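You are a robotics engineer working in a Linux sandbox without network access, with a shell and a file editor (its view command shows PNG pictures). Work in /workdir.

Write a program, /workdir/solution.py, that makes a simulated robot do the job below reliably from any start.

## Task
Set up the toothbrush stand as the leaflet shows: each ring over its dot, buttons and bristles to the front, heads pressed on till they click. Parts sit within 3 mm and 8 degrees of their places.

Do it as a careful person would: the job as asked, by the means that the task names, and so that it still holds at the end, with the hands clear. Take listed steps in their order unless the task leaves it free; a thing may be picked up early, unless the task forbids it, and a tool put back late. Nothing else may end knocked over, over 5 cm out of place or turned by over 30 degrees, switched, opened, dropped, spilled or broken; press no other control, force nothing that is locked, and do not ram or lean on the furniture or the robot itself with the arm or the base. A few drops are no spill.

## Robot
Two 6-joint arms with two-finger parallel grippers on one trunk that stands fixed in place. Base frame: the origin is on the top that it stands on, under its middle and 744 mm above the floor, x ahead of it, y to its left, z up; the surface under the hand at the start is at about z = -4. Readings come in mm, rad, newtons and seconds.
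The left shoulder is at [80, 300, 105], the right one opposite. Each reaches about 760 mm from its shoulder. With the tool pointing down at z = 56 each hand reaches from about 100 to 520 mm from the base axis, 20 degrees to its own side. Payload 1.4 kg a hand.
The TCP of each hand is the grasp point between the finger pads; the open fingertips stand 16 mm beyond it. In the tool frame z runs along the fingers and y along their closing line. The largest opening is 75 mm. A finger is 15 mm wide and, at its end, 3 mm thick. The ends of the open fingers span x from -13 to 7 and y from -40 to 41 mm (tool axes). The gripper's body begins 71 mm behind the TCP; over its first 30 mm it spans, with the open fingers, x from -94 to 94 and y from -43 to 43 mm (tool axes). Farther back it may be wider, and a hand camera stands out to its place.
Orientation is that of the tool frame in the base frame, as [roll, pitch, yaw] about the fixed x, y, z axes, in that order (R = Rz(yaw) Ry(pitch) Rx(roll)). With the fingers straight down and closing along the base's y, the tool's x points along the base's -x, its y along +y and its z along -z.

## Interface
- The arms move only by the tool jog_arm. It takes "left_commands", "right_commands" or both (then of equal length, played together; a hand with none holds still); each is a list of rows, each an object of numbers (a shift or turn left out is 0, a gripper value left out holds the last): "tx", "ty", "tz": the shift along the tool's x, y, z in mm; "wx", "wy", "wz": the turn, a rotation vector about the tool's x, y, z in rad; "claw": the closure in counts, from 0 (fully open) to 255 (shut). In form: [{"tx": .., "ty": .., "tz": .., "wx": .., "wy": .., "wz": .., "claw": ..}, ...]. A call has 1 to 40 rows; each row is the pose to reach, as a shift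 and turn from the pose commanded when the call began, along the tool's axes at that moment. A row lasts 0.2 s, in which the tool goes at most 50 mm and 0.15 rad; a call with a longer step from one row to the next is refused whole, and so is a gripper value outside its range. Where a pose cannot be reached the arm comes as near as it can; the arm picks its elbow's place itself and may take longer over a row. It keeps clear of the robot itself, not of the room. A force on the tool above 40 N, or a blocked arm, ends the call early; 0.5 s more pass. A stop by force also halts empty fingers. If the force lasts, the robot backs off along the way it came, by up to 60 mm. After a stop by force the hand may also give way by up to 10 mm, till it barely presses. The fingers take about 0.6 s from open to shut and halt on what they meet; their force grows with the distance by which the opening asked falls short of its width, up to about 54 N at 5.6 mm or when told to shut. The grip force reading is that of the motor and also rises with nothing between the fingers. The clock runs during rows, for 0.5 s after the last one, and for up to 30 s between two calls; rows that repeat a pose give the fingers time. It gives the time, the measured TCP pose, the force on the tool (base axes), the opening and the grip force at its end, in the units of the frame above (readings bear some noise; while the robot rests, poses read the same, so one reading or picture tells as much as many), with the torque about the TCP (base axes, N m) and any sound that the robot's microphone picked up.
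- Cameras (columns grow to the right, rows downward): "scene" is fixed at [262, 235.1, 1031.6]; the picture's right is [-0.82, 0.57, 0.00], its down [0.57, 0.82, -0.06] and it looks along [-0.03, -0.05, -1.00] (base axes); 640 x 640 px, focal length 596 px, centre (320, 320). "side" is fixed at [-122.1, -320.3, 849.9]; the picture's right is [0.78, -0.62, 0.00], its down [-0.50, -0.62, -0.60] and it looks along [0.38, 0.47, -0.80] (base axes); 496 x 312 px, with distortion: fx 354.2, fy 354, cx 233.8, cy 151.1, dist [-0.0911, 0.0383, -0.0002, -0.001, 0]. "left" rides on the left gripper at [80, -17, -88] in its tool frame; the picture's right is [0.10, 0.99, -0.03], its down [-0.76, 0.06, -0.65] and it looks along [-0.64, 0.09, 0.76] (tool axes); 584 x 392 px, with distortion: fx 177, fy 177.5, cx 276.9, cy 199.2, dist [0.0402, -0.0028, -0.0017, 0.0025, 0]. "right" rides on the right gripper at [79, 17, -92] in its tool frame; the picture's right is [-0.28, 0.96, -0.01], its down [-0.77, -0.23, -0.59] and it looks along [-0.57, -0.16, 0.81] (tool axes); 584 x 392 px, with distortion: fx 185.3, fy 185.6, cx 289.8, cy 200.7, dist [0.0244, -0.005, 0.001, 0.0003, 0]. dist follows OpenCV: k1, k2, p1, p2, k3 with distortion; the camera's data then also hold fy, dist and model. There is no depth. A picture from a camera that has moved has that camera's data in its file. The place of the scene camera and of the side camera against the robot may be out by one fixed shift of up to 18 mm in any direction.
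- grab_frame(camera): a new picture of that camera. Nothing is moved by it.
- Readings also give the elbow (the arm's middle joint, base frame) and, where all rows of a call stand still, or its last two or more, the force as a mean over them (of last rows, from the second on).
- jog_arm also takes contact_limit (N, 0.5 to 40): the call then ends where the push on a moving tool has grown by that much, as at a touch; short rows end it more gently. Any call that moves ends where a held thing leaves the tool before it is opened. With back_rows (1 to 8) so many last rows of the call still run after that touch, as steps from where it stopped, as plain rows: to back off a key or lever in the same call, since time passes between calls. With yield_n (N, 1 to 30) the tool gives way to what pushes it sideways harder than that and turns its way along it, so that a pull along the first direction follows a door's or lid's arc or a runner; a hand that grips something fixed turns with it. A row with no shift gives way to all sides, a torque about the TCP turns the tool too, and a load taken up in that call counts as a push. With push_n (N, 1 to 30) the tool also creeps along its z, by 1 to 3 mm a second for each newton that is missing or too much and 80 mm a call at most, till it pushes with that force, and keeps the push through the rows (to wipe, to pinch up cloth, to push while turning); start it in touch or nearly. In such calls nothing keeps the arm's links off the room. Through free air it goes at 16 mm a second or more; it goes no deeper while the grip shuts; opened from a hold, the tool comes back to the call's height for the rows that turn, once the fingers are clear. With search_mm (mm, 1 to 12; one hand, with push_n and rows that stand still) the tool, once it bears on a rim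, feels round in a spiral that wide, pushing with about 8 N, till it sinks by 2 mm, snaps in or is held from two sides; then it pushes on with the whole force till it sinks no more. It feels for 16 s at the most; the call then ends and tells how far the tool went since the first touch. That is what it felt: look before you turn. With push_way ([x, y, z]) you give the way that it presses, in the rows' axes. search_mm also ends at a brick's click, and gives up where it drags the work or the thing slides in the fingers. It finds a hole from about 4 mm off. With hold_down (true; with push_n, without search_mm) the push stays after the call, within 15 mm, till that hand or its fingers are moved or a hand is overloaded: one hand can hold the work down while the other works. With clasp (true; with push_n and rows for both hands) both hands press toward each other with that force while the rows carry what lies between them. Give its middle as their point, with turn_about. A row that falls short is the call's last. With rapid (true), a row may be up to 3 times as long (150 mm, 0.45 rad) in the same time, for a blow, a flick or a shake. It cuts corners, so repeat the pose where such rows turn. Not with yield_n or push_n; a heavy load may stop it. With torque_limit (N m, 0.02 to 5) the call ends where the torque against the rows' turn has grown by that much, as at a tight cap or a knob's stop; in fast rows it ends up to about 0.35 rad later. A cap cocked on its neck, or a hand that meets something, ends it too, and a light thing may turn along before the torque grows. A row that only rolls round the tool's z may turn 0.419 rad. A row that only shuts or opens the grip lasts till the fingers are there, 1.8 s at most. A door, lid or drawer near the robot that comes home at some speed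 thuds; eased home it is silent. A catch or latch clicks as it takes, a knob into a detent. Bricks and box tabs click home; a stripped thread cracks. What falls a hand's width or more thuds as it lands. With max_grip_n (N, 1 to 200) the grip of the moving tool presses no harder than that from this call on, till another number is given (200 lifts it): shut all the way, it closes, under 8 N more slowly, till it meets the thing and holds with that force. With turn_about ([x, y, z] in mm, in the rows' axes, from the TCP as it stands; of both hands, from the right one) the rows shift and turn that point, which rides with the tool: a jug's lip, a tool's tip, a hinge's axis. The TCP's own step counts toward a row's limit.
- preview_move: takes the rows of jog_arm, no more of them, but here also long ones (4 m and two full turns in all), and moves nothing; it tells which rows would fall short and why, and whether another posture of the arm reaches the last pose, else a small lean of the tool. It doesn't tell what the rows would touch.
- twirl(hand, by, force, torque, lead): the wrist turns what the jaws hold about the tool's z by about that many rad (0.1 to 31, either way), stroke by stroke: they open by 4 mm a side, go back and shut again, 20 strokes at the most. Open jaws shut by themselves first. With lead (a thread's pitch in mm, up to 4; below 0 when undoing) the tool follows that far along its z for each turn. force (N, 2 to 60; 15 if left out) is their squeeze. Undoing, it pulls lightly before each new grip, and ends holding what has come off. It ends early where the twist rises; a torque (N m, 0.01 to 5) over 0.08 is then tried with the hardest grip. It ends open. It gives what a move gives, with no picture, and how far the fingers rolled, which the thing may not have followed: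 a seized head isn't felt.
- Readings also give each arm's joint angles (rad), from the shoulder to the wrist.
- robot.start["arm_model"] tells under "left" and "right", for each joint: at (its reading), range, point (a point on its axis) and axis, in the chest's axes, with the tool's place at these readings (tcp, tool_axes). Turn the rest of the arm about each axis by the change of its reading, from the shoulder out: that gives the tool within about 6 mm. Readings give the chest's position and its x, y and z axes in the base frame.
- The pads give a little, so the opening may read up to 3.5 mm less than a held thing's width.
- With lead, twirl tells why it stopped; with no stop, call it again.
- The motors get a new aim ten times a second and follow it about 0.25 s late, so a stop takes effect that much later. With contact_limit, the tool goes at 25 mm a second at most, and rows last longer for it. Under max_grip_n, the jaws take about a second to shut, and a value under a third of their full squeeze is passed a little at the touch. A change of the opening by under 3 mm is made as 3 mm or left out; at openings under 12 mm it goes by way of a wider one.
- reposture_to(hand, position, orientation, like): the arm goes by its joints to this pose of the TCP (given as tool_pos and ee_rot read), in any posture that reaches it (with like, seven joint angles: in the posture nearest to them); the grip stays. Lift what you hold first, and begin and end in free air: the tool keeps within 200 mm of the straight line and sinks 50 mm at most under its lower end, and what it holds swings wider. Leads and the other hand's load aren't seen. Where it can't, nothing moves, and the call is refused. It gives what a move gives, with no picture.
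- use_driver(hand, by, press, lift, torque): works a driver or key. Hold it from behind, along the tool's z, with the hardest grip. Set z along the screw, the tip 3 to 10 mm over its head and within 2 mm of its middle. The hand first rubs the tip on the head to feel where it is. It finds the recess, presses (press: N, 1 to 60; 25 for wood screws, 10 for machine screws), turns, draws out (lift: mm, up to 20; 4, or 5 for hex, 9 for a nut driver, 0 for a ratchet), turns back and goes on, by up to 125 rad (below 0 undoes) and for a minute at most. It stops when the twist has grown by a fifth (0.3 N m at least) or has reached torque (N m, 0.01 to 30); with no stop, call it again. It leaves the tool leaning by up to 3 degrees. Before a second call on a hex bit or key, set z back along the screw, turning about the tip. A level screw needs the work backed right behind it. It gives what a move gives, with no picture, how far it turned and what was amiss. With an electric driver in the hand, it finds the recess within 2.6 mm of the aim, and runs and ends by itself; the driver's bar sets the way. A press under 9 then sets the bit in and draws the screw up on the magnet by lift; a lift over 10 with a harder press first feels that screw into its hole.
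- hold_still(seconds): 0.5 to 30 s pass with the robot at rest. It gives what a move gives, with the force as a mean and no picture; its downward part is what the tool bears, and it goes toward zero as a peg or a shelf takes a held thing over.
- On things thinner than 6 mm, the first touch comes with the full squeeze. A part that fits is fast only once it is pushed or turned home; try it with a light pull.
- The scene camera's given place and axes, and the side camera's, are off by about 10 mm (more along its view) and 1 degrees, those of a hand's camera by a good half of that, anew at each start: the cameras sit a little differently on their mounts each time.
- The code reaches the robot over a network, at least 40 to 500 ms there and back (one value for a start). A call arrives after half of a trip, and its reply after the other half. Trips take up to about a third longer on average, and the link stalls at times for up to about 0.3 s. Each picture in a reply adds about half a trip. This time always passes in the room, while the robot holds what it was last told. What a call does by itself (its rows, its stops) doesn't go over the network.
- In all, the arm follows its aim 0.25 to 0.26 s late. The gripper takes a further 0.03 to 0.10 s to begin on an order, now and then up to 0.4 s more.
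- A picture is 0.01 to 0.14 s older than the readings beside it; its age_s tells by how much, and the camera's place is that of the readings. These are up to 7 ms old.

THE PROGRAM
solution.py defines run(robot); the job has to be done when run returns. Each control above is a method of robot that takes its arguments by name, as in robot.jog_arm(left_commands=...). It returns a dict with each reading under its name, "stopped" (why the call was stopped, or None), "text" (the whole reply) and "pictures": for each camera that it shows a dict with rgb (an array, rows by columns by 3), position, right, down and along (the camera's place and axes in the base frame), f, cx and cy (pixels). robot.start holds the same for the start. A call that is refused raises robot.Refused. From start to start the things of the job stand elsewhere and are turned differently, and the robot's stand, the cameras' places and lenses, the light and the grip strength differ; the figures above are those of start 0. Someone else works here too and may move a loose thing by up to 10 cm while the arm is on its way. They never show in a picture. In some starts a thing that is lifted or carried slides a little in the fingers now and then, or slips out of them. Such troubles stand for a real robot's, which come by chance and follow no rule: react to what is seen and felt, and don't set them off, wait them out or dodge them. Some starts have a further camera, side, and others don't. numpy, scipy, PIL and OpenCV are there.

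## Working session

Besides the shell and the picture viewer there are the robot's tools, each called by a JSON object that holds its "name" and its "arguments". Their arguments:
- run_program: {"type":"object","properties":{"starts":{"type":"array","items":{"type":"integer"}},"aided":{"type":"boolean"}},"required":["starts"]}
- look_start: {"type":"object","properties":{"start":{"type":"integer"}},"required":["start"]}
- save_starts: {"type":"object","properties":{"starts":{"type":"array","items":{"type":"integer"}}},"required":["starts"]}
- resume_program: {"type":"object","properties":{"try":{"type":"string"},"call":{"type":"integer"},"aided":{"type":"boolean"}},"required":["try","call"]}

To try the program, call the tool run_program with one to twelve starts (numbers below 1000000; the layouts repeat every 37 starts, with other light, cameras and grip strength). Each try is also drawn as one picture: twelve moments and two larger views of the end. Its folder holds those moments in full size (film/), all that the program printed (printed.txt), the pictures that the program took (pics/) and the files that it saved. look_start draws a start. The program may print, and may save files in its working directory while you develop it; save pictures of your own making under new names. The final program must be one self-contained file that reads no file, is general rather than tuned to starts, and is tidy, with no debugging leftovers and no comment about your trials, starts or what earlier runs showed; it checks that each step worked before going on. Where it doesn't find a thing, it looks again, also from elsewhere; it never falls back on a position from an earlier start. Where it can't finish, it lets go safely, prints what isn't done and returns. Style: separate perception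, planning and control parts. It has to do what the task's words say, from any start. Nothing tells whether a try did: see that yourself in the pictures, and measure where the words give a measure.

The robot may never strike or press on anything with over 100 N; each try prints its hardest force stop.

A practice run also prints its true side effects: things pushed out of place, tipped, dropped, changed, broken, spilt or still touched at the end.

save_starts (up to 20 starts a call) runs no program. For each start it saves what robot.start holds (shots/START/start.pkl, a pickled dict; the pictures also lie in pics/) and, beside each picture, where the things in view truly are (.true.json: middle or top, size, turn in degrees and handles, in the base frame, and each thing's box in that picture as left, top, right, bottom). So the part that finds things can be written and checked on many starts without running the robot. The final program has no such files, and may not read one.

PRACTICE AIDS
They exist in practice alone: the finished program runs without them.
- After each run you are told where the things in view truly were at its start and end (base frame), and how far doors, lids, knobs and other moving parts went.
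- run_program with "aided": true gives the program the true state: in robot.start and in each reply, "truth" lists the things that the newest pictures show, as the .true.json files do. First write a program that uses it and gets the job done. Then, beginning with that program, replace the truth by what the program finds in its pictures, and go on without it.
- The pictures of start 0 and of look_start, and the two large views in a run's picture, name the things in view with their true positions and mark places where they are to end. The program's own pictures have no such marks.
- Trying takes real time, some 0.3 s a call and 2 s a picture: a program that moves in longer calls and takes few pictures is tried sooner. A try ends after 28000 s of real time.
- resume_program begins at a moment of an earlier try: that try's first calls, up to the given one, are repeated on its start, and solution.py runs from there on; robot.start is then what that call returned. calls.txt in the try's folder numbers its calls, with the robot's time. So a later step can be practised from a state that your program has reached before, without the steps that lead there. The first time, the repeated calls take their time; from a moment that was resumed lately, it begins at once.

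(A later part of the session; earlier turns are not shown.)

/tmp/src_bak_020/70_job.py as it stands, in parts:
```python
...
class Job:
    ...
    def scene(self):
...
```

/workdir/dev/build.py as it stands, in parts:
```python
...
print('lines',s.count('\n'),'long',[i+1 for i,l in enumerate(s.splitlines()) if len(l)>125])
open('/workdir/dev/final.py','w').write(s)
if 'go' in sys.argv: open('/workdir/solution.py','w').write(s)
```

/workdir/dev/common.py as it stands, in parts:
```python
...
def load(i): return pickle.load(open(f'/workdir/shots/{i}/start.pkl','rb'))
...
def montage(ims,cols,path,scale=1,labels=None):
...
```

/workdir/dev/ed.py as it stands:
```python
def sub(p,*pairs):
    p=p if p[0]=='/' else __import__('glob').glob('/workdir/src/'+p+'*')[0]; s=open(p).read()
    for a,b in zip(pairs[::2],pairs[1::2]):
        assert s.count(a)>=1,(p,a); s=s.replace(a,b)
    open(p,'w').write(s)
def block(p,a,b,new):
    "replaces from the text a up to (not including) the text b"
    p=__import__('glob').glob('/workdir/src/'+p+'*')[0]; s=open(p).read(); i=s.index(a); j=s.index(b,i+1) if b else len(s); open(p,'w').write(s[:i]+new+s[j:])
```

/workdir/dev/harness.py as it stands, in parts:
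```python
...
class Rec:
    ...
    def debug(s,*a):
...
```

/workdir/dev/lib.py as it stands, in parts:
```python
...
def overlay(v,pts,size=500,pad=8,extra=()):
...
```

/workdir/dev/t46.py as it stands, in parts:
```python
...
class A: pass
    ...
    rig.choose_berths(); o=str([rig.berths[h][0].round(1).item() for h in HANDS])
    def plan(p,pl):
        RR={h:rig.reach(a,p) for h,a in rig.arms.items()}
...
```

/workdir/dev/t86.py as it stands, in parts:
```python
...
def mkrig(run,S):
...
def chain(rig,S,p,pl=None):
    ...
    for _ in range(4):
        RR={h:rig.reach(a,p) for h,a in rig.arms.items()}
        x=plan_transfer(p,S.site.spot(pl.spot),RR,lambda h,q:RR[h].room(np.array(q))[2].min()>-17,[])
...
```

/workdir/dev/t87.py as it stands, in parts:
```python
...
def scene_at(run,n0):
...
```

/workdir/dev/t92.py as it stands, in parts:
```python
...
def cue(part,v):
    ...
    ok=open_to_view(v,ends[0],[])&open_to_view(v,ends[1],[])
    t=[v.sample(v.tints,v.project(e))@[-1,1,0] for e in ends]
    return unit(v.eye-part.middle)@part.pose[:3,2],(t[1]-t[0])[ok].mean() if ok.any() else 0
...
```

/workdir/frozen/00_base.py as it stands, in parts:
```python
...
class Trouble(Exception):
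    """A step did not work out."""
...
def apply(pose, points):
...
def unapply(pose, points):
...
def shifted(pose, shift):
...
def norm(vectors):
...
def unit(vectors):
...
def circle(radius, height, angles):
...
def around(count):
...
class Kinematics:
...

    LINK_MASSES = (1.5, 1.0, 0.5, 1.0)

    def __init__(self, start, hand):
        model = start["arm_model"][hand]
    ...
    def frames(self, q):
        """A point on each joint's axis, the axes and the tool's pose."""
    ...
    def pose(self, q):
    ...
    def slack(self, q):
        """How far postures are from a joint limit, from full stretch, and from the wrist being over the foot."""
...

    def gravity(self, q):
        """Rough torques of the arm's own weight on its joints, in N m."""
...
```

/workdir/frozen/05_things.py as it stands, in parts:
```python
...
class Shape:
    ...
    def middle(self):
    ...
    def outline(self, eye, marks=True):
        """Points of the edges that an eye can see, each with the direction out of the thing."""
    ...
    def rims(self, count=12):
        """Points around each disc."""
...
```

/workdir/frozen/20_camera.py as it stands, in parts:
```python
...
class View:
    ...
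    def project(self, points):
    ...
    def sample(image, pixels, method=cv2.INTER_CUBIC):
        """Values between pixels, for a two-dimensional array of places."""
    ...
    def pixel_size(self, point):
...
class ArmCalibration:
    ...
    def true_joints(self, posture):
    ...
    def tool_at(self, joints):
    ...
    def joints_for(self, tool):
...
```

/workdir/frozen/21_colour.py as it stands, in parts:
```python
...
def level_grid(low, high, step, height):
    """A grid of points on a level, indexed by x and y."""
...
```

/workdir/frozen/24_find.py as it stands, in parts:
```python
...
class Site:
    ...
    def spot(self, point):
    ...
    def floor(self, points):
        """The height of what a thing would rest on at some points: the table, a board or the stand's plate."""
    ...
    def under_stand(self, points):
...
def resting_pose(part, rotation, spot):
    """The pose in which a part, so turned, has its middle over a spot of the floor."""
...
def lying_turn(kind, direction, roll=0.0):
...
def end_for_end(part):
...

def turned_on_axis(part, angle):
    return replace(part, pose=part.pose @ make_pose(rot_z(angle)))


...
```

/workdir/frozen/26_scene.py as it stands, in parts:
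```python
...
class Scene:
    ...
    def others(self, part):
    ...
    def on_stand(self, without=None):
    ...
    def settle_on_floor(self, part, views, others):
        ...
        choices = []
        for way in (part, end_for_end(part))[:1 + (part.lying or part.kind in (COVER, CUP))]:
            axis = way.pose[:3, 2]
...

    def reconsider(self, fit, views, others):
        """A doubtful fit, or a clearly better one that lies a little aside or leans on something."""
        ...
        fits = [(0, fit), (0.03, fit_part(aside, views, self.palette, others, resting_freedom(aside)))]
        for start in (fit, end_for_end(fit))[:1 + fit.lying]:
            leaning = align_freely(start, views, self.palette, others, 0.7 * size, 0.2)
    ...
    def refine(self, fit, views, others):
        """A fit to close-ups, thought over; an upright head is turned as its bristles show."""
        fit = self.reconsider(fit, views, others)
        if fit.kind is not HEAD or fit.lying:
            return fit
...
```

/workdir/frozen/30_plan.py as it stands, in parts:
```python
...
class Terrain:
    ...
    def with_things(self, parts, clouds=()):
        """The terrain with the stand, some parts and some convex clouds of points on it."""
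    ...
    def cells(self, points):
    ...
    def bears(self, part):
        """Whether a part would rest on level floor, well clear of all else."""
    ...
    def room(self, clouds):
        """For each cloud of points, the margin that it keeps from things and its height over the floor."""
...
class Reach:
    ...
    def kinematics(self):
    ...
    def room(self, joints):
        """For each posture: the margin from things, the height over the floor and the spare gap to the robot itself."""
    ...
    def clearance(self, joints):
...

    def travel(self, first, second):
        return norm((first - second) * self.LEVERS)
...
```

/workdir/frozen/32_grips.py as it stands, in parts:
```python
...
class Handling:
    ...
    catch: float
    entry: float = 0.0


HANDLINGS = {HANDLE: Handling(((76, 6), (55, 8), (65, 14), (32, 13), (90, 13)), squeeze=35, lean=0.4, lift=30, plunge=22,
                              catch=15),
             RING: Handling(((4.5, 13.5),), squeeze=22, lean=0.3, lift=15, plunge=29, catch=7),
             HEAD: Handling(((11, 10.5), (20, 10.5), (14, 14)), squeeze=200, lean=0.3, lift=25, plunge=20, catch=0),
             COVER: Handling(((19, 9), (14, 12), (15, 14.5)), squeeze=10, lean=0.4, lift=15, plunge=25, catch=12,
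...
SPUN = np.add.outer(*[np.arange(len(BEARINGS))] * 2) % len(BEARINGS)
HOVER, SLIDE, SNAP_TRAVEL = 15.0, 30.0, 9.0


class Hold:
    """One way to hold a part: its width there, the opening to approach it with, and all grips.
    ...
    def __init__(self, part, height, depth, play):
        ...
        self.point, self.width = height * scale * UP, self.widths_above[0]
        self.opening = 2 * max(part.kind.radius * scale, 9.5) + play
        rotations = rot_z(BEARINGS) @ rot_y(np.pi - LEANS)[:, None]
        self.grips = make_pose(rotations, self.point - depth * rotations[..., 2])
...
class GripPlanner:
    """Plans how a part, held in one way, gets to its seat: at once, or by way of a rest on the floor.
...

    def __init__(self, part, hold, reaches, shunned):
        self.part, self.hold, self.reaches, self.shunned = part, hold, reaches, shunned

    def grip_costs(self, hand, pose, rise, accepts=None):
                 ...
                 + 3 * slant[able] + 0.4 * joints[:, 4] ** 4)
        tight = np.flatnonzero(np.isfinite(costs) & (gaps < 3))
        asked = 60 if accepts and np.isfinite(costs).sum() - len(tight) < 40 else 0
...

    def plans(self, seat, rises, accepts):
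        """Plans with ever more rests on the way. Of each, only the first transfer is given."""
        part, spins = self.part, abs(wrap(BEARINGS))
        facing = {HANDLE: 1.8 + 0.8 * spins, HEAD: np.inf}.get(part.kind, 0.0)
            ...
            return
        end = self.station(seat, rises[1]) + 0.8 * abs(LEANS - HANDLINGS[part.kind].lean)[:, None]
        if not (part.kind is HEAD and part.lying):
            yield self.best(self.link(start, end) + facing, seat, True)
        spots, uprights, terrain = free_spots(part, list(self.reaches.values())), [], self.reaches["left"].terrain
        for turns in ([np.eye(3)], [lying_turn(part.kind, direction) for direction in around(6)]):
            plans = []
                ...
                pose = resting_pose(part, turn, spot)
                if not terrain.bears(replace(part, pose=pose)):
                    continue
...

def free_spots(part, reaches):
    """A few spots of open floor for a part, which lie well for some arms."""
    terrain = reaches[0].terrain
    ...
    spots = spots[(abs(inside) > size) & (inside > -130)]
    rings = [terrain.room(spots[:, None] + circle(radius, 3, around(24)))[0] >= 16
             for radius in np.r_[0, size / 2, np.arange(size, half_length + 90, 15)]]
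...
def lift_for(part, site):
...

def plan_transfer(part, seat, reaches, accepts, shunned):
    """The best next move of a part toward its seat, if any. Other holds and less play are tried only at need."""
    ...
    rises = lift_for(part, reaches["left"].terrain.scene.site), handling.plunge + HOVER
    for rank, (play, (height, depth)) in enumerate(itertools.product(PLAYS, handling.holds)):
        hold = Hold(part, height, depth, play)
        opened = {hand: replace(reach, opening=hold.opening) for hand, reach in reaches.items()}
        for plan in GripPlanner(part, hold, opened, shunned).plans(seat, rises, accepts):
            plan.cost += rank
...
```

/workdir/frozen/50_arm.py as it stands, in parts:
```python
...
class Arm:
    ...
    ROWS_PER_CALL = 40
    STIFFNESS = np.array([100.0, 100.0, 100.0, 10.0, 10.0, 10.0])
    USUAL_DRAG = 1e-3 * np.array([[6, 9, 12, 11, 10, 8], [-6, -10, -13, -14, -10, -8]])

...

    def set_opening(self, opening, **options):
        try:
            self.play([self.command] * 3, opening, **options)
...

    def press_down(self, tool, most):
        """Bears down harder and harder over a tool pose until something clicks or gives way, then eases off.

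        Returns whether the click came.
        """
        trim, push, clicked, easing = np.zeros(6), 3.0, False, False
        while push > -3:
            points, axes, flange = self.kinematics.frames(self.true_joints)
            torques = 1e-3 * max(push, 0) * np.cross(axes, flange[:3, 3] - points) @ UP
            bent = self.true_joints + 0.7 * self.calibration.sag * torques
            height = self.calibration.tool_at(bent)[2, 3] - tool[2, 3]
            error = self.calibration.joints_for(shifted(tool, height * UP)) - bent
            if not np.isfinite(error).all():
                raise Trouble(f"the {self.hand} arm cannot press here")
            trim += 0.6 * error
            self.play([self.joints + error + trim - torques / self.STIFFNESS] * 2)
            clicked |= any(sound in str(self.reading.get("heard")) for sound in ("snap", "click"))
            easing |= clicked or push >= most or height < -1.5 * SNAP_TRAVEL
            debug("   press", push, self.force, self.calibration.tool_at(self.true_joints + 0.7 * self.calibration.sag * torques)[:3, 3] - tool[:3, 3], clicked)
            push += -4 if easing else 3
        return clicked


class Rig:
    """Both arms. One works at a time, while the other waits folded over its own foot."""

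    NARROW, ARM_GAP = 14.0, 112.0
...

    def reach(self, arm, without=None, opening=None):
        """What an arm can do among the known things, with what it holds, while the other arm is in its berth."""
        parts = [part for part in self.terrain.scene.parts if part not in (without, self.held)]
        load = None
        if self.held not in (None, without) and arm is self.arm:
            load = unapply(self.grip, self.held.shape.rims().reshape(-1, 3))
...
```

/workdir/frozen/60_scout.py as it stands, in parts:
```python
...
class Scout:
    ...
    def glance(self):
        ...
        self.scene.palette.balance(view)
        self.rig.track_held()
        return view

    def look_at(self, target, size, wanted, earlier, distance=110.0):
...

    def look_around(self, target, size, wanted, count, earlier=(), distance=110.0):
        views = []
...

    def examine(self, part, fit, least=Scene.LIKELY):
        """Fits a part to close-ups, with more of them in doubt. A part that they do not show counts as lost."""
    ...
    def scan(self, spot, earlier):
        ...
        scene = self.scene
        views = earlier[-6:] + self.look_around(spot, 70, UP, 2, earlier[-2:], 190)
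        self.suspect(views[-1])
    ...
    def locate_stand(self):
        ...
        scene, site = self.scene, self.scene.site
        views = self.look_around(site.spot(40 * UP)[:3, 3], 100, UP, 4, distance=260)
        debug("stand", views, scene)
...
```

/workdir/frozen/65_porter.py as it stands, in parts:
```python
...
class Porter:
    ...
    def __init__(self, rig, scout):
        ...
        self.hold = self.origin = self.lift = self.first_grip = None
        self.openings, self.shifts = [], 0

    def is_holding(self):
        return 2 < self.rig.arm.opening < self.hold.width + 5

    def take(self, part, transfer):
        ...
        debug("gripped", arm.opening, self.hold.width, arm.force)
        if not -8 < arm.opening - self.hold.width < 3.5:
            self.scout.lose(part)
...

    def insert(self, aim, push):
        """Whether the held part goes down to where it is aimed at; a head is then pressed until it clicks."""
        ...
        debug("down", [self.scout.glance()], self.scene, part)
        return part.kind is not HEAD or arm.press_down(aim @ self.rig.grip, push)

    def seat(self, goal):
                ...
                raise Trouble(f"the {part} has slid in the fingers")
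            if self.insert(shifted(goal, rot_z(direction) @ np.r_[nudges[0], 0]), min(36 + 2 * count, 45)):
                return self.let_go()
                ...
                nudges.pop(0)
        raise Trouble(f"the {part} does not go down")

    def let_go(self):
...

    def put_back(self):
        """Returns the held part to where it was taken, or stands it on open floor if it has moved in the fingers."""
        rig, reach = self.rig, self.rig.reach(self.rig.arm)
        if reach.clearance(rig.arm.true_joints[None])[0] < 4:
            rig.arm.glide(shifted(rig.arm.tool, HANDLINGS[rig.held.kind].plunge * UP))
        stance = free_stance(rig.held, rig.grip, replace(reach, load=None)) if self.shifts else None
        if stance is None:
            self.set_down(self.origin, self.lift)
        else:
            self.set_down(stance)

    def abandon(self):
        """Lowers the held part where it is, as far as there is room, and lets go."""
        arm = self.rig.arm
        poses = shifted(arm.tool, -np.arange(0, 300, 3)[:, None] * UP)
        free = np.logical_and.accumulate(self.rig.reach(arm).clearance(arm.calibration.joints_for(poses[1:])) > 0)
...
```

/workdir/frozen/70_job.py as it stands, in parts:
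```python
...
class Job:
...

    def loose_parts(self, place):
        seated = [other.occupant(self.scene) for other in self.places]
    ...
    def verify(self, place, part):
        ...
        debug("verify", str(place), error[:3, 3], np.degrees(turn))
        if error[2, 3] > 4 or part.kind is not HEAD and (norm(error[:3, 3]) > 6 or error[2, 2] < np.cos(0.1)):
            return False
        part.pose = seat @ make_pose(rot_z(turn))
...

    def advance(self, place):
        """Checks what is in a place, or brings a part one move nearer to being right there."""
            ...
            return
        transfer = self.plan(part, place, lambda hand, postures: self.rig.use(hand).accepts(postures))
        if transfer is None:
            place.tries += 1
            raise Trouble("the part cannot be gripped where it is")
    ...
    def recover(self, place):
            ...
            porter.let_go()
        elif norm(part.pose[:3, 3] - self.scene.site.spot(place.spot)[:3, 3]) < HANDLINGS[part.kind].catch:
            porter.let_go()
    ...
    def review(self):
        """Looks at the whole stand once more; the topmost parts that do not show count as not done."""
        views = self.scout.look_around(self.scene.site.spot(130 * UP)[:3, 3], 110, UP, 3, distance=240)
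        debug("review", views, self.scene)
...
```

```bash
cd /workdir/dev && sed -i 's/v.sample(v.tints,v.project(e))@/v.sample(v.tints,v.project(e)[None])[0]@/' t92.py; python t92.py
```

```text
024_start0 792 [118.  16.  12.] ax   0 z1 54.0 0 (0.65 0.41) (0.93 0.44)
024_start3 439 [ 370. -145.   22.] ax   0 z1 144.0 0 (0.93 0.25) (0.83 0.47)
024_start5 445 [ 318. -149.   19.] ax   0 z1 123.0 0 (0.95 0.28) (0.59 0.03)
024_start5 475 [ 468. -179.   19.] ax   0 z1 68.0 0 (0.93 0.22) (0.83 0.23)
024_start6 475 [ 282. -492.   10.] ax   0 z1 31.0 0 (0.98 0.14) (0.68 0.22)
025_start2 564 [ 373. -104.   12.] ax  25 z-0 116.0 90 (-0.18 0.77) (-0.61 -0.02)
025_start2 568 [ 373. -103.   12.] ax  26 z0 116.0 90 (-0.44 0.26) (0.40 -0.26)
025_start2 586 [ 334. -153.   12.] ax  91 z0 -179.0 90 (-0.14 -0.00) (-0.47 0.23)
025_start2 697 [ 330. -158.   13.] ax  91 z0 -179.0 90 (0.30 -0.40) (-0.59 0.25)
025_start3 438 [124.  37.  13.] ax   0 z1 -157.0 0 (0.94 0.55) (0.79 0.46)
025_start3 474 [ 370. -145.   22.] ax   0 z1 144.0 0 (1.00 -0.01) (0.61 0.07)
025_start4 1266 [ 337. -185.   21.] ax   0 z1 -1.0 0 (0.98 0.06) (0.71 0.15)
025_start7 585 [423. -99.  20.] ax   0 z1 -170.0 0 (0.98 0.17) (0.80 0.16)
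025_start7 639 [ 314. -233.   11.] ax   0 z1 71.0 0 (0.94 0.55) (0.77 0.31)
025_start9 486 [433.  67.  15.] ax -64 z0 -154.0 90 (-0.25 0.48) (0.21 -0.07)
025_start9 490 [ 417. -105.   17.] ax   0 z1 -37.0 0 (0.92 0.26) (0.69 0.09)
025_start9 520 [432.  66.  15.] ax -64 z0 -154.0 89 (-0.14 0.03) (0.27 0.00)
025_start9 547 [ 231. -123.   15.] ax -30 z0 60.0 89 (0.20 -0.78) (-0.57 0.17)
026_start2 469 [136. -94.   6.] ax   0 z1 -30.0 0 (0.97 0.13) (0.97 0.21)
026_start2 541 [ 369. -124.   14.] ax   0 z1 20.0 0 (0.97 0.24) (0.73 0.08)
026_start56 469 [ 308. -209.   13.] ax   0 z1 44.0 0 (0.97 0.16) (0.71 0.18)
026_start56 476 [357. -38.  13.] ax   0 z1 -35.0 0 (1.00 -0.02) (0.61 0.07)
026_start56 514 [358. -38.  13.] ax   0 z1 -35.0 0 (0.97 0.13) (0.84 0.33)
026_start56 546 [ 159. -305.    3.] ax -93 z-0 177.0 90 (0.12 -0.44) (-0.69 0.18)
026_start7 364 [ 422. -101.   19.] ax   0 z1 -170.0 0 (0.85 0.28) (0.86 0.28)
026_start9 436 [193. -26.  17.] ax   0 z1 -176.0 0 (0.95 0.35) (0.61 0.10)
026_start9 469 [ 336. -143.   17.] ax   0 z1 -16.0 0 (0.98 0.06) (0.49 -0.17)
026_start9 506 [ 417. -105.   16.] ax   0 z1 -37.0 0 (0.91 0.48) (0.83 0.22)
027_start14 1068 [444. -75.  18.] ax -90 z-1 -155.0 0 (-0.79 -0.23) (-0.86 -0.26)
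027_start14 1094 [261. -62.  17.] ax  30 z-0 -60.0 89 (-0.14 0.30) (-0.10 0.21)
027_start14 1209 [ 198. -235.   10.] ax   0 z1 -159.0 0 (0.96 0.20) (0.76 0.37)
027_start14 1234 [260. -62.  17.] ax  30 z-0 -60.0 89 (-0.31 0.58) (0.47 -0.27)
027_start14 1320 [260. -63.  16.] ax-149 z-0 -60.0 89 (0.04 -0.26) (-0.75 0.15)
027_start4 596 [ 336. -186.   22.] ax   0 z1 -1.0 0 (0.98 0.07) (0.54 -0.02)
027_start4 631 [  -7. -128.   13.] ax   0 z1 7.0 0 (0.89 0.55) (0.67 0.34)
027_start50 468 [  75. -692.    5.] ax   0 z1 101.0 0 (0.98 0.14) (0.74 0.28)
027_start50 499 [ 351. -589.   14.] ax   0 z1 -53.0 0 (0.98 0.12) (0.69 0.10)
027_start7 742 [ 222. -206.   21.] ax   0 z1 -95.0 0 (0.95 0.42) (0.65 0.39)
027_start7 761 [ 223. -111.   19.] ax -54 z0 -144.0 90 (0.10 -0.56) (-0.33 0.50)
027_start7 765 [ 223. -111.   18.] ax 127 z0 -144.0 90 (0.20 -0.88) (-0.40 0.00)
027_start7 828 [287. -55.  18.] ax  40 z-0 130.0 90 (-0.31 0.32) (0.11 -0.62)
027_start7 855 [418.   2.  18.] ax -48 z0 43.0 89 (-0.13 0.18) (-0.38 0.07)
027_start7 859 [288. -55.  19.] ax-140 z-0 130.0 90 (0.05 -0.54) (0.13 0.01)
027_start7 977 [286. -55.  18.] ax  40 z0 130.0 90 (-0.37 0.31) (0.49 -0.47)
027_start7 1000 [419.   4.  18.] ax -47 z-0 43.0 89 (-0.38 0.14) (0.32 -0.31)
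027_start7 1026 [442. -41.  19.] ax -49 z-0 41.0 90 (-0.21 0.90) (0.58 -0.21)
027_start7 1030 [443. -42.  19.] ax -50 z-0 41.0 90 (-0.35 0.63) (0.18 -0.64)
027_start7 1134 [440. -40.  17.] ax -47 z-0 41.0 90 (-0.29 0.47) (0.38 -0.17)
027_start7 1237 [442. -39.  18.] ax -48 z-0 42.0 90 (-0.04 0.05) (-0.73 -0.10)
027_start7 1341 [437. -39.  18.] ax -46 z-0 43.0 90 (-0.13 0.42) (-0.75 -0.17)
```

```bash
cd /workdir/dev && cat > t93.py <<'E'
from harness import *
D=pickle.load(open('/tmp/cov.pkl','rb')); ims=[];L=[]
for r,n,V,pal,f,t in D:
    for v in V[-2:]:
        c=unit(v.eye-f.middle)@f.pose[:3,2]
        if f.lying and abs(c)>.37 or n==1068:
            ims.append(overlay(v,apply(f.pose,f.shape.outline(unapply(f.pose,v.eye),False)[0])[::5],200,8)); L.append(f'{r[-2:]} {n} {c:.2f}')
montage(ims,6,'a.png',1,L)
E
python t93.py
```

```text
(no output)
```

View /workdir/pics/a.png

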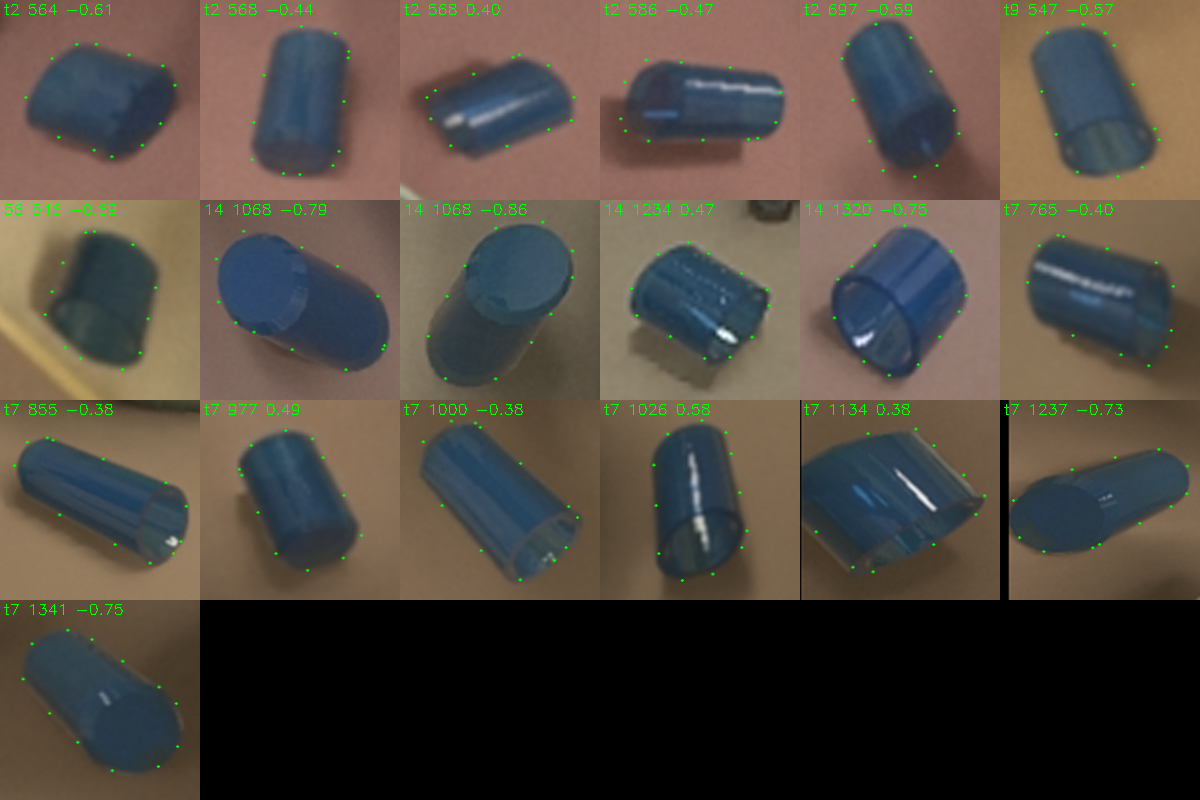

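```bash
cd /workdir/dev && cat > t92.py <<'E'
from harness import *
D=pickle.load(open('/tmp/cov.pkl','rb')); ims=[];L=[]
def cue(part,v):
    c=unit(v.eye-part.middle)@part.pose[:3,2]
    g=level_grid((-8,-8),(9,9),1,27.8*(c>0)).reshape(-1,3); g=g[norm(g[:,:2])<7.5]
    e=apply(part.pose,part.shape.scale*g); t=v.sample(v.tints,v.project(e)[None])[0]
    A=np.c_[g[:,:2],np.ones(len(g))]; res=t-A@np.linalg.lstsq(A,t)[0]
    rim=v.sample(v.tints,v.project(apply(part.pose,part.shape.scale*circle(10.3,27.8*(c>0),around(40))))[None])[0]
    body=v.sample(v.tints,v.project(apply(part.pose,part.shape.scale*(g*[.8,.8,0]+[0,0,8 if c>0 else 20])))[None])[0]
    return c,v.pixel_size(part.middle),1000*res[:,2].std(),100*(res@[-1,1,0]).std(),100*(np.median(t,0)-np.median(body,0))@[-1,1,0],1000*(np.median(t,0)-np.median(rim,0))[2]
up=[]
for r,n,V,pal,f,t in D:
    for v in V[-2:]:
        c=cue(f,v)
        if not f.lying: up.append(c)
        elif abs(c[0])>.37: print(r[-2:],n,'c %.2f px %.2f tex %.0f ctex %.1f blue %.0f rim %.0f'%c)
print(np.percentile(up,[0,10,50,90,100],0))
E
python t92.py
```

```text
t2 564 c -0.61 px 0.87 tex 3 ctex 4.8 blue -0 rim -12
t2 568 c -0.44 px 0.86 tex 3 ctex 3.0 blue -38 rim -7
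t2 568 c 0.40 px 1.00 tex 20 ctex 10.5 blue -33 rim 5
t2 586 c -0.47 px 0.76 tex 9 ctex 9.9 blue -24 rim -6
t2 697 c -0.59 px 0.79 tex 6 ctex 9.0 blue -28 rim -11
t9 547 c -0.57 px 0.75 tex 5 ctex 6.4 blue -24 rim 12
56 546 c -0.69 px 1.11 tex 6 ctex 6.7 blue -20 rim -3
14 1234 c 0.47 px 1.12 tex 23 ctex 9.4 blue -25 rim 1
14 1320 c -0.75 px 0.80 tex 17 ctex 11.8 blue -10 rim 19
t7 765 c -0.40 px 0.88 tex 4 ctex 10.9 blue -9 rim 4
t7 855 c -0.38 px 0.60 tex 11 ctex 7.6 blue -17 rim 6
t7 977 c 0.49 px 1.04 tex 2 ctex 3.5 blue -49 rim -14
t7 1000 c -0.38 px 0.69 tex 5 ctex 7.8 blue -48 rim 4
t7 1026 c 0.58 px 0.73 tex 22 ctex 10.1 blue -24 rim 9
t7 1134 c 0.38 px 0.55 tex 7 ctex 14.6 blue -23 rim 2
t7 1237 c -0.73 px 0.55 tex 1 ctex 2.8 blue 11 rim -5
t7 1341 c -0.75 px 0.75 tex 1 ctex 2.7 blue 14 rim -0
[[ -0.86   0.48   0.99   1.28 -26.2  -19.67]
 [  0.61   0.6    1.22   1.52  -0.18 -11.29]
 [  0.85   0.75   1.85   2.43   6.78  -2.27]
 [  0.98   0.97   4.15   4.95  28.07   7.34]
 [  1.     1.27  14.31   7.    44.14  12.33]]
```

```bash
cd /workdir/dev && python - <<'E'
from ed import *
# --- cover ends
sub('24','''def turned_on_axis(part, angle):''','''def ways_round(part):
    """A part as it is, and end for end where it may rest so and its outline can tell."""
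    return [part, end_for_end(part)] if part.kind is CUP or part.lying and part.kind.keyed else [part]


def find_mouth(cover, views):
    """A lying cover with its open end where slanting views show streaks inside a dark rim."""
    disc, lead = np.vstack([circle(radius, 0, around(6 * radius)) for radius in range(1, 8)]), 0.0
    for view in views:
        facing = unit(view.eye - cover.middle) @ cover.pose[:3, 2]
        points = np.vstack([disc, circle(10.3, 0, around(40))]) * cover.shape.scale + 2 * (facing > 0) * cover.shape.middle
        grey = 1000 * view.sample(view.tints, view.project(apply(cover.pose, points))[None])[0, :, 2]
        inner, plane = grey[:len(disc)], disc + UP
        streaks = np.std(inner - plane @ np.linalg.lstsq(plane, inner)[0])
        lead += facing ** 3 * np.clip(streaks + np.median(inner) - np.median(grey[len(disc):]) - 3, -12, 12)
    return end_for_end(cover) if lead > 0 else cover


def turned_on_axis(part, angle):''')
sub('26',"for way in (part, end_for_end(part))[:1 + (part.lying or part.kind in (COVER, CUP))]:","for way in ways_round(part):",
"for start in (fit, end_for_end(fit))[:1 + fit.lying]:","for start in ways_round(fit)[:1 + fit.lying]:",
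'''        """A fit to close-ups, thought over; an upright head is turned as its bristles show."""
        fit = self.reconsider(fit, views, others)
''','''        """A fit to close-ups, thought over, and turned as a cover's mouth or an upright head's bristles show."""
        fit = self.reconsider(fit, views, others)
        if fit.kind is COVER and fit.lying:
            return find_mouth(fit, views)
''')
block('60','''    def look_around(''','''    def examine(''','''    def look_around(self, target, size, directions, earlier=(), distance=110.0):
        views = []
        for wanted in directions:
            views.append(self.look_at(target, size, unit(wanted), [*earlier, *views], distance))
        return views

    def close_ups(self, part, earlier=()):
        """Two pictures of a part from different sides, chosen to show which way it faces."""
        target, size, directions = part.middle, part.shape.middle[2] + 8, [UP, UP]
        if part.kind is HANDLE:
            target, size, directions = apply(part.pose, 95 * UP), 55, [part.pose[:3, 0] * [1, 1, 0] + 0.6 * UP] * 2
        elif part.kind is HEAD:
            target, size = apply(part.pose, 50 * UP), 32
        elif part.kind is COVER and part.lying:
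            directions = [0.7 * UP + end * part.pose[:3, 2] for end in (1, -1)]
        return self.look_around(target, size, directions, earlier, 150 if part.kind is CUP else 110)

''')
sub('60',"self.look_around(spot, 70, UP, 2, earlier[-2:], 190)","self.look_around(spot, 70, [UP] * 2, earlier[-2:], 190)","100, UP, 4, distance=260)","100, [UP] * 4, distance=260)")
sub('70',"110, UP, 3, distance=240)","110, [UP] * 3, distance=240)")
# --- pressing
sub('00','''    LINK_MASSES = (1.5, 1.0, 0.5, 1.0)
''','''    LINK_MASSES = (1.5, 1.0, 0.5, 1.0)
    STIFFNESS = np.array([100.0, 100.0, 100.0, 10.0, 10.0, 10.0])
''','''    def gravity(self, q):''','''    def bearing(self, q, push):
        """The torques on the joints, in N m, where the tool bears down on something with some newtons."""
        points, axes, tool = self.frames(q)
        return 1e-3 * push * np.cross(axes, tool[..., None, :3, 3] - points) @ UP

    def gravity(self, q):''')
sub('50','''    STIFFNESS = np.array([100.0, 100.0, 100.0, 10.0, 10.0, 10.0])
''','')
block('50','''    def press_down(''','''

class Rig''','''    def press_down(self, tool, most):
        """Bears down harder and harder over a tool pose until something clicks or gives way, then eases off.

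        Returns whether the click came, and how far the tool sank.
        """
        trim, push, depth, clicked, easing = np.zeros(6), 3.0, -np.inf, False, False
        while push > -3:
            torques = self.kinematics.bearing(self.true_joints, max(push, 0))
            bent = self.true_joints + 0.7 * self.calibration.sag * torques
            height = self.calibration.tool_at(bent)[2, 3] - tool[2, 3]
            error = self.calibration.joints_for(shifted(tool, height * UP)) - bent
            easing |= not np.isfinite(error).all()
            trim += 0.6 * np.nan_to_num(error)
            try:
                self.play([self.joints + np.nan_to_num(error) + trim - torques / self.kinematics.STIFFNESS] * 2)
            except Trouble:
                easing = True
            clicked |= any(sound in str(self.reading.get("heard")) for sound in ("snap", "click"))
            depth = depth if easing else max(depth, -height)
            easing |= clicked or push >= most or depth > 1.5 * SNAP_TRAVEL
            debug("   press", push, self.force, depth, clicked)
            push += -4 if easing else 3
        return clicked, depth
''')
sub('50','''    def set_opening(self, opening, **options):
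''','''    def set_opening(self, opening=None, **options):
        """Moves the fingers; with no opening given, they are only given the time to come to rest."""
''')
sub('30','''    def travel(self, first, second):''','''    def strain(self, joints, push):
        """How badly the motors would run out of room in some postures, if the tool had to bear down there."""
        wound = joints - self.kinematics.bearing(joints, push) / self.kinematics.STIFFNESS
        return 0.2 * np.maximum(5 - self.room(wound)[2], 0) + 40 * np.maximum(0.04 - self.calibration.slack(wound), 0)

    def travel(self, first, second):''')
sub('32','''        tight = np.flatnonzero(''','''        if self.part.kind is HEAD and pose is self.seat:
            costs += reach.strain(joints, HARDEST_PUSH - 6)
        tight = np.flatnonzero(''',
'''    def __init__(self, part, hold, reaches, shunned):
        self.part, self.hold, self.reaches, self.shunned = part, hold, reaches, shunned
''','''    def __init__(self, part, seat, hold, reaches, shunned):
        self.part, self.seat, self.hold, self.reaches, self.shunned = part, seat, hold, reaches, shunned
''','''HOVER, SLIDE, SNAP_TRAVEL = 15.0, 30.0, 9.0
''','''HOVER, SLIDE, SNAP_TRAVEL, HARDEST_PUSH = 15.0, 30.0, 9.0, 39.0
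''','''    def plans(self, seat, rises, accepts):
        """Plans with ever more rests on the way. Of each, only the first transfer is given."""
''','''    def plans(self, rises, accepts, hindered):
        """Plans with ever more rests on the way. Of each, only the first transfer is given.

        A part that hinders another is only moved to a rest, well away from that.
        """
''',"end = self.station(seat, rises[1])","end = self.station(self.seat, rises[1])","if not (part.kind is HEAD and part.lying):","if not (hindered or part.kind is HEAD and part.lying):",
'''        spots, uprights, terrain = free_spots(part, list(self.reaches.values())), [], self.reaches["left"].terrain
''','''        spots, uprights = free_spots(part, list(self.reaches.values()), hindered), []
''',"if not terrain.bears(",'if not self.reaches["left"].terrain.bears(',
'''def free_spots(part, reaches):
    """A few spots of open floor for a part, which lie well for some arms."""''','''def free_spots(part, reaches, hindered=None):
    """A few spots of open floor for a part, which lie well for some arms, and away from a part that it hinders."""''',
'''    rings = [terrain.room(spots''','''    if hindered:
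        spots = spots[norm(spots - hindered.middle) > 150]
    rings = [terrain.room(spots''',
"def plan_transfer(part, seat, reaches, accepts, shunned):","def plan_transfer(part, seat, reaches, accepts, shunned, hindered=None):",
'''    for rank, (play, (height, depth)) in enumerate(itertools.product(PLAYS, handling.holds)):
''','''    holds = handling.holds + handling.lying_holds * int(part.lying)
    for rank, (play, (height, depth)) in enumerate(itertools.product(PLAYS, holds)):
''',"GripPlanner(part, hold, opened, shunned).plans(seat, rises, accepts)","GripPlanner(part, seat, hold, opened, shunned).plans(rises, accepts, hindered)",
'''    entry: float = 0.0
''','''    entry: float = 0.0
    lying_holds: tuple = ()
''',"((76, 6), (55, 8), (65, 14), (32, 13), (90, 13)), squeeze=35, lean=0.4, lift=30, plunge=22,\n                              catch=15)","((76, 6), (55, 8)), squeeze=35, lean=0.4, lift=30, plunge=22, catch=15,\n                              lying_holds=((65, 14), (32, 13), (90, 13)))",
"((11, 10.5), (20, 10.5), (14, 14)), squeeze=200, lean=0.3, lift=25, plunge=20, catch=0)","((11, 10.5), (20, 10.5), (14, 14)), squeeze=200, lean=0.3, lift=25, plunge=20, catch=0,\n                            lying_holds=((36, 13), (50, 13)))",
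'''        self.opening = 2 * max(part.kind.radius * scale, 9.5) + play
''','''        self.opening = play + (self.width + 2 if part.kind is HEAD and part.lying else 2 * max(part.kind.radius * scale, 9.5))
''')
sub('65','''        self.openings, self.shifts = [], 0
''','''        self.openings, self.shifts = [], 0
        self.half_on = self.upside_down = None
''','''    def insert(self, aim, push):''','''    def insert(self, aim):''','''        return part.kind is not HEAD or arm.press_down(aim @ self.rig.grip, push)
''','''        if part.kind is not HEAD:
            return True
        clicked, depth = arm.press_down(aim @ self.rig.grip, HARDEST_PUSH + 6 * (part is self.half_on))
        self.half_on = part if not clicked and 1.5 < depth < 1.5 * SNAP_TRAVEL else None
        if self.half_on:
            raise Trouble(f"the {part} is on its shaft, but has not clicked")
        return clicked
''',", 0]), min(36 + 2 * count, 45)):",", 0])):",'''        raise Trouble(f"the {part} does not go down")
''','''        self.upside_down = part if part.kind is COVER else None
        raise Trouble(f"the {part} does not go down")
''')
block('65','''    def put_back(''','''    def abandon(''','''    def put_back(self):
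        """Returns the held part to where it was taken, or stands it on open floor if it is not held as planned."""
        rig, part, reach = self.rig, self.rig.held, self.rig.reach(self.rig.arm)
        if reach.clearance(rig.arm.true_joints[None])[0] < 4:
            rig.arm.glide(shifted(rig.arm.tool, HANDLINGS[part.kind].plunge * UP))
        amiss = part is self.upside_down or self.shifts and part is not self.half_on
        stance = free_stance(part, rig.grip, replace(reach, load=None)) if amiss else None
        if stance is None:
            self.set_down(self.origin, self.lift)
        else:
            self.set_down(stance)
        if part is self.upside_down:
            part.pose, self.upside_down = end_for_end(part).pose, None

''')
block('70','''    def plan(''','''    def loose_parts(''','''    def plan(self, part, place, accepts=None, without=(), hindered=None):
        reaches = {hand: self.rig.reach(arm, [part, *without]) for hand, arm in self.rig.arms.items()}
        return plan_transfer(part, self.scene.site.spot(place.spot), reaches, accepts, self.shunned, hindered)

    def accepts(self, hand, postures):
        return self.rig.use(hand).accepts(postures)

''')
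sub('50','''def reach(self, arm, without=None, opening=None):''','''def reach(self, arm, without=(), opening=None):''',"if part not in (without, self.held)]","if part not in (*without, self.held)]","if self.held not in (None, without) and","if self.held not in (None, *without) and")
sub('70','''    def advance(self, place):''','''    def make_room(self, part, place):
        """Moves the nearest loose part away from one that cannot be gripped because of its neighbours."""
        neighbours = [(other, home) for home in self.places for other in self.loose_parts(home)
                      if other is not part and norm(other.middle - part.middle) < 140]
        if not neighbours or not self.plan(part, place, self.accepts, [other for other, _ in neighbours]):
            return False
        for other, home in sorted(dict(neighbours).items(), key=lambda row: norm(row[0].middle - part.middle)):
            self.scout.study(other)
            transfer = self.plan(other, home, self.accepts, hindered=part)
            if transfer:
                debug("plan", "room", str(other), transfer.hand, transfer.cost)
                self.porter.take(other, transfer)
                self.porter.set_down(transfer.goal)
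                return True
        return False

    def advance(self, place):''','''        transfer = self.plan(part, place, lambda hand, postures: self.rig.use(hand).accepts(postures))
        if transfer is None:
''','''        transfer = self.plan(part, place, self.accepts)
        if transfer is None:
            if self.make_room(part, place):
                return
''',"        if error[2, 3] > 4 or part.kind is not HEAD and (norm(error[:3, 3]) > 6 or error[2, 2] < np.cos(0.1)):\n",
"""        askew = part.kind is not HEAD and (norm(error[:3, 3]) > 6 or error[2, 2] < np.cos(0.1))
        if askew or error[2, 3] > (1.5 if part is self.porter.half_on else 4):
""",'''        self.rig.track_held()
        part, porter = self.rig.held, self.porter
''','''        self.rig.arm.set_opening()
        self.rig.track_held()
        part, porter, seat = self.rig.held, self.porter, self.scene.site.spot(place.spot)
''',"elif norm(part.pose[:3, 3] - self.scene.site.spot(place.spot)[:3, 3]) < HANDLINGS[part.kind].catch:","elif norm((part.pose - seat)[:3, 3]) < (HOVER if part is porter.half_on else HANDLINGS[part.kind].catch):")
for f in ('t46.py','t86.py','t88.py'): sub('/workdir/dev/'+f,"rig.reach(a,p)","rig.reach(a,[p])")
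E
cat > t88.py <<'E'
from t87 import *
rng=np.random.default_rng(int(sys.argv[1])); 
def grippable(rig,p,without=()):
    H=HANDLINGS[p.kind]; RR={h:rig.reach(a,[p,*without]) for h,a in rig.arms.items()}
    for play,(hh,dp) in itertools.product(PLAYS,H.holds+H.lying_holds):
        hold=Hold(p,hh,dp,play); G=GripPlanner(p,None,hold,{h:replace(r,opening=hold.opening) for h,r in RR.items()},[])
        if np.isfinite(G.station(p.pose,lift_for(p,rig.terrain.scene.site),lambda h,q:RR[h].room(np.array(q))[2].min()>-17)).any(): return True
for run in sys.argv[2:]:
    S,p,T=scene_at(run,0); rig=mkrig(run,S); site=S.site; places=leaflet_places(site,S.parts)
    for kind in STEPS:
        ps=[p for p in S.parts if p.kind is kind]; pls=[x for x in places if x.kind is kind]; bad=[]; n=0
        for it in range(150 if kind is HEAD else 70):
            p=ps[it%len(ps)]; pl=[x for x in pls if x.takes(p)][0]; p0=p.pose; a=rng.random(); spot=p.middle*a+(1-a)*site.spot(pl.spot)[:3,3]+rng.normal(0,70,3); spot[2]=site.floor(spot)
            turn=lying_turn(kind,rng.uniform(0,6.28)) if kind is not RING else np.eye(3)
            p.pose=resting_pose(p,turn,spot)
            pts=apply(p.pose,p.shape.rims().reshape(-1,3)); ter=rig.terrain.with_things(S.others(p))
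            if (pts[:,2]<ter.layers[0][ter.cells(pts)]-6).mean()<.02:
                n+=1
                if not grippable(rig,p): bad.append('room' if grippable(rig,p,[q for q in S.parts if q not in S.on_stand()]) else 'ON' if site.under_stand(spot) else tuple(unapply(site.pose,spot)[:2].round().astype(int).tolist())+tuple(spot[:2].round().astype(int).tolist()))
            p.pose=p0
        print(run,kind.name,n,len(bad),*bad,flush=True)
        for pl in pls:
            p=[p for p in ps if pl.takes(p)][0]; ps.remove(p); p.pose=site.spot(pl.spot)
E
(python t88.py 0 027_start8 026_start2 > o0.txt 2>&1 & python t88.py 1 026_start4 026_start9 > o1.txt 2>&1; wait); cat o0.txt o1.txt
```

```text
027_start8 handle 22 0
027_start8 ring 47 5 room (102, -104, 170, -25) ON (100, -288, 196, 156) room
027_start8 head 70 7 (111, 130, 129, -257) room room room room ON ON
027_start8 cover 38 7 room (108, 101, 136, -228) ON room room room room
027_start8 cup 32 1 room
026_start2 handle 16 0
026_start2 ring 47 1 ON
026_start2 head 79 1 room
026_start2 cover 48 3 ON room ON
026_start2 cup 42 1 room
026_start4 handle 24 0
026_start4 ring 46 4 ON ON room room
026_start4 head 82 2 (102, 258, 123, -185) (83, 333, 130, -262)
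026_start4 cover 44 3 (236, 298, -15, -203) ON room
026_start4 cup 32 0
026_start9 handle 16 0
026_start9 ring 46 5 ON ON (106, -258, 166, 353) (102, -183, 168, 278) (97, -164, 172, 260)
026_start9 head 86 1 (121, 455, 138, -359)
026_start9 cover 45 2 (-293, 201, 556, -112) room
026_start9 cup 34 0
```

```bash
cd /workdir/dev && python - <<'E'
from ed import *
sub('65',"return 2 < self.rig.arm.opening","return 1.5 < self.rig.arm.opening","if not -8 < arm.opening - self.hold.width < 3.5:","if not (self.is_holding() and -8 < arm.opening - self.hold.width < 3.5):")
E
awk '$1>=575 && $1<=700' ../runs/027_start14/log.txt | grep -v "examine" | cut -c1-110 | head -24;  awk '$1>=286 && $1<=360' ../runs/027_start11/log.txt | grep -v "examine" | cut -c1-110 | head -30; python t84.py 027_start14:584 027_start14:588 027_start11:291 027_start11:295
```

```text
575 at grip white head [246 -65  42] y152 t0 s0.78 {d[ 3.1 -2.7 -0.4] dy1 t0} 2.66 [-0.8  1.4  0.2]
576 gripped 13.30 14.91 [ 0.   0.9 -0.1]
577 lifted None white head [245 -63  63] y152 t0 s0.78 {d[ 1.5 -2.8 -0. ] dy1 t1} 13.30
578 HEARD None INJECTED drop
579 PRINT white head (right): the left arm was stopped: INJECTED drop
584 search [266.  60.  33.]
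584    guess white head [175  79  14] y162 t86 s0.63 {d[-72.1  36.9 -23.8] dy26 t87}
588    found white head [192  76  14] y-12 t89 s0.18 {d[-55.1  33.8 -24. ] dy-148 t87}
592    found white head [196  80  14] y-4 t89 s0.14 {d[-50.8  38.4 -24.1] dy-140 t87}
596 search [266.  60.  33.]
600 search [106.  60.   6.]
606 search [ 266. -100.   15.]
612 search [266. 220.  33.]
616 search [426.  60.  15.]
622 search [ 106. -100.    6.]
629 search [106. 220.   6.]
635 search [ 426. -100.   15.]
641 search [426. 220.  15.]
641    guess white head [174  80  14] y173 t90 s0.57 {d[-73.   37.8 -24.1] dy37 t87}
646    found white head [196  77  14] y-2 t90 s0.12 {d[-51.3  34.9 -23.9] dy-138 t87}
650    found white head [176  80  13] y-1 t89 s0.00 {d[-70.7  38.3 -24.5] dy-137 t87}
650    guess white head [321 192  43] y5 t12 s0.55 {d[  69.9   27.9 -148.5] dy-173 t0}
654    found white head [298 215  42] y33 t0 s0.00 {d[  48.    -4.8 -150.2] dy-147 t1}
658    found white head [319 191  42] y-92 t0 s0.00 {d[ 72.3 148.6   4. ] dy132 t87}
286 PRINT teal ring (middle): the left arm was stopped: INJECTED drop
291 search [203. 291.  17.]
291    guess teal ring [184 296  11] y0 t0 s0.97 {d[-1.7 -0.1  2.3] t0}
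295    found teal ring [184 296  11] y0 t0 s0.97 {d[-1.9 -0.2  2.4] t0}
299    found teal ring [184 296  11] y0 t0 s0.98 {d[-1.9  0.1  2.3] t0}
359 plan teal ring (middle) left 3.18 True
027_start14:584 brush head [247.  42.  38.] 87 [ -4. 121.  33.]
027_start11:291 teal ring [186. 296.   9.] 0 [  62. -214.    2.]
```

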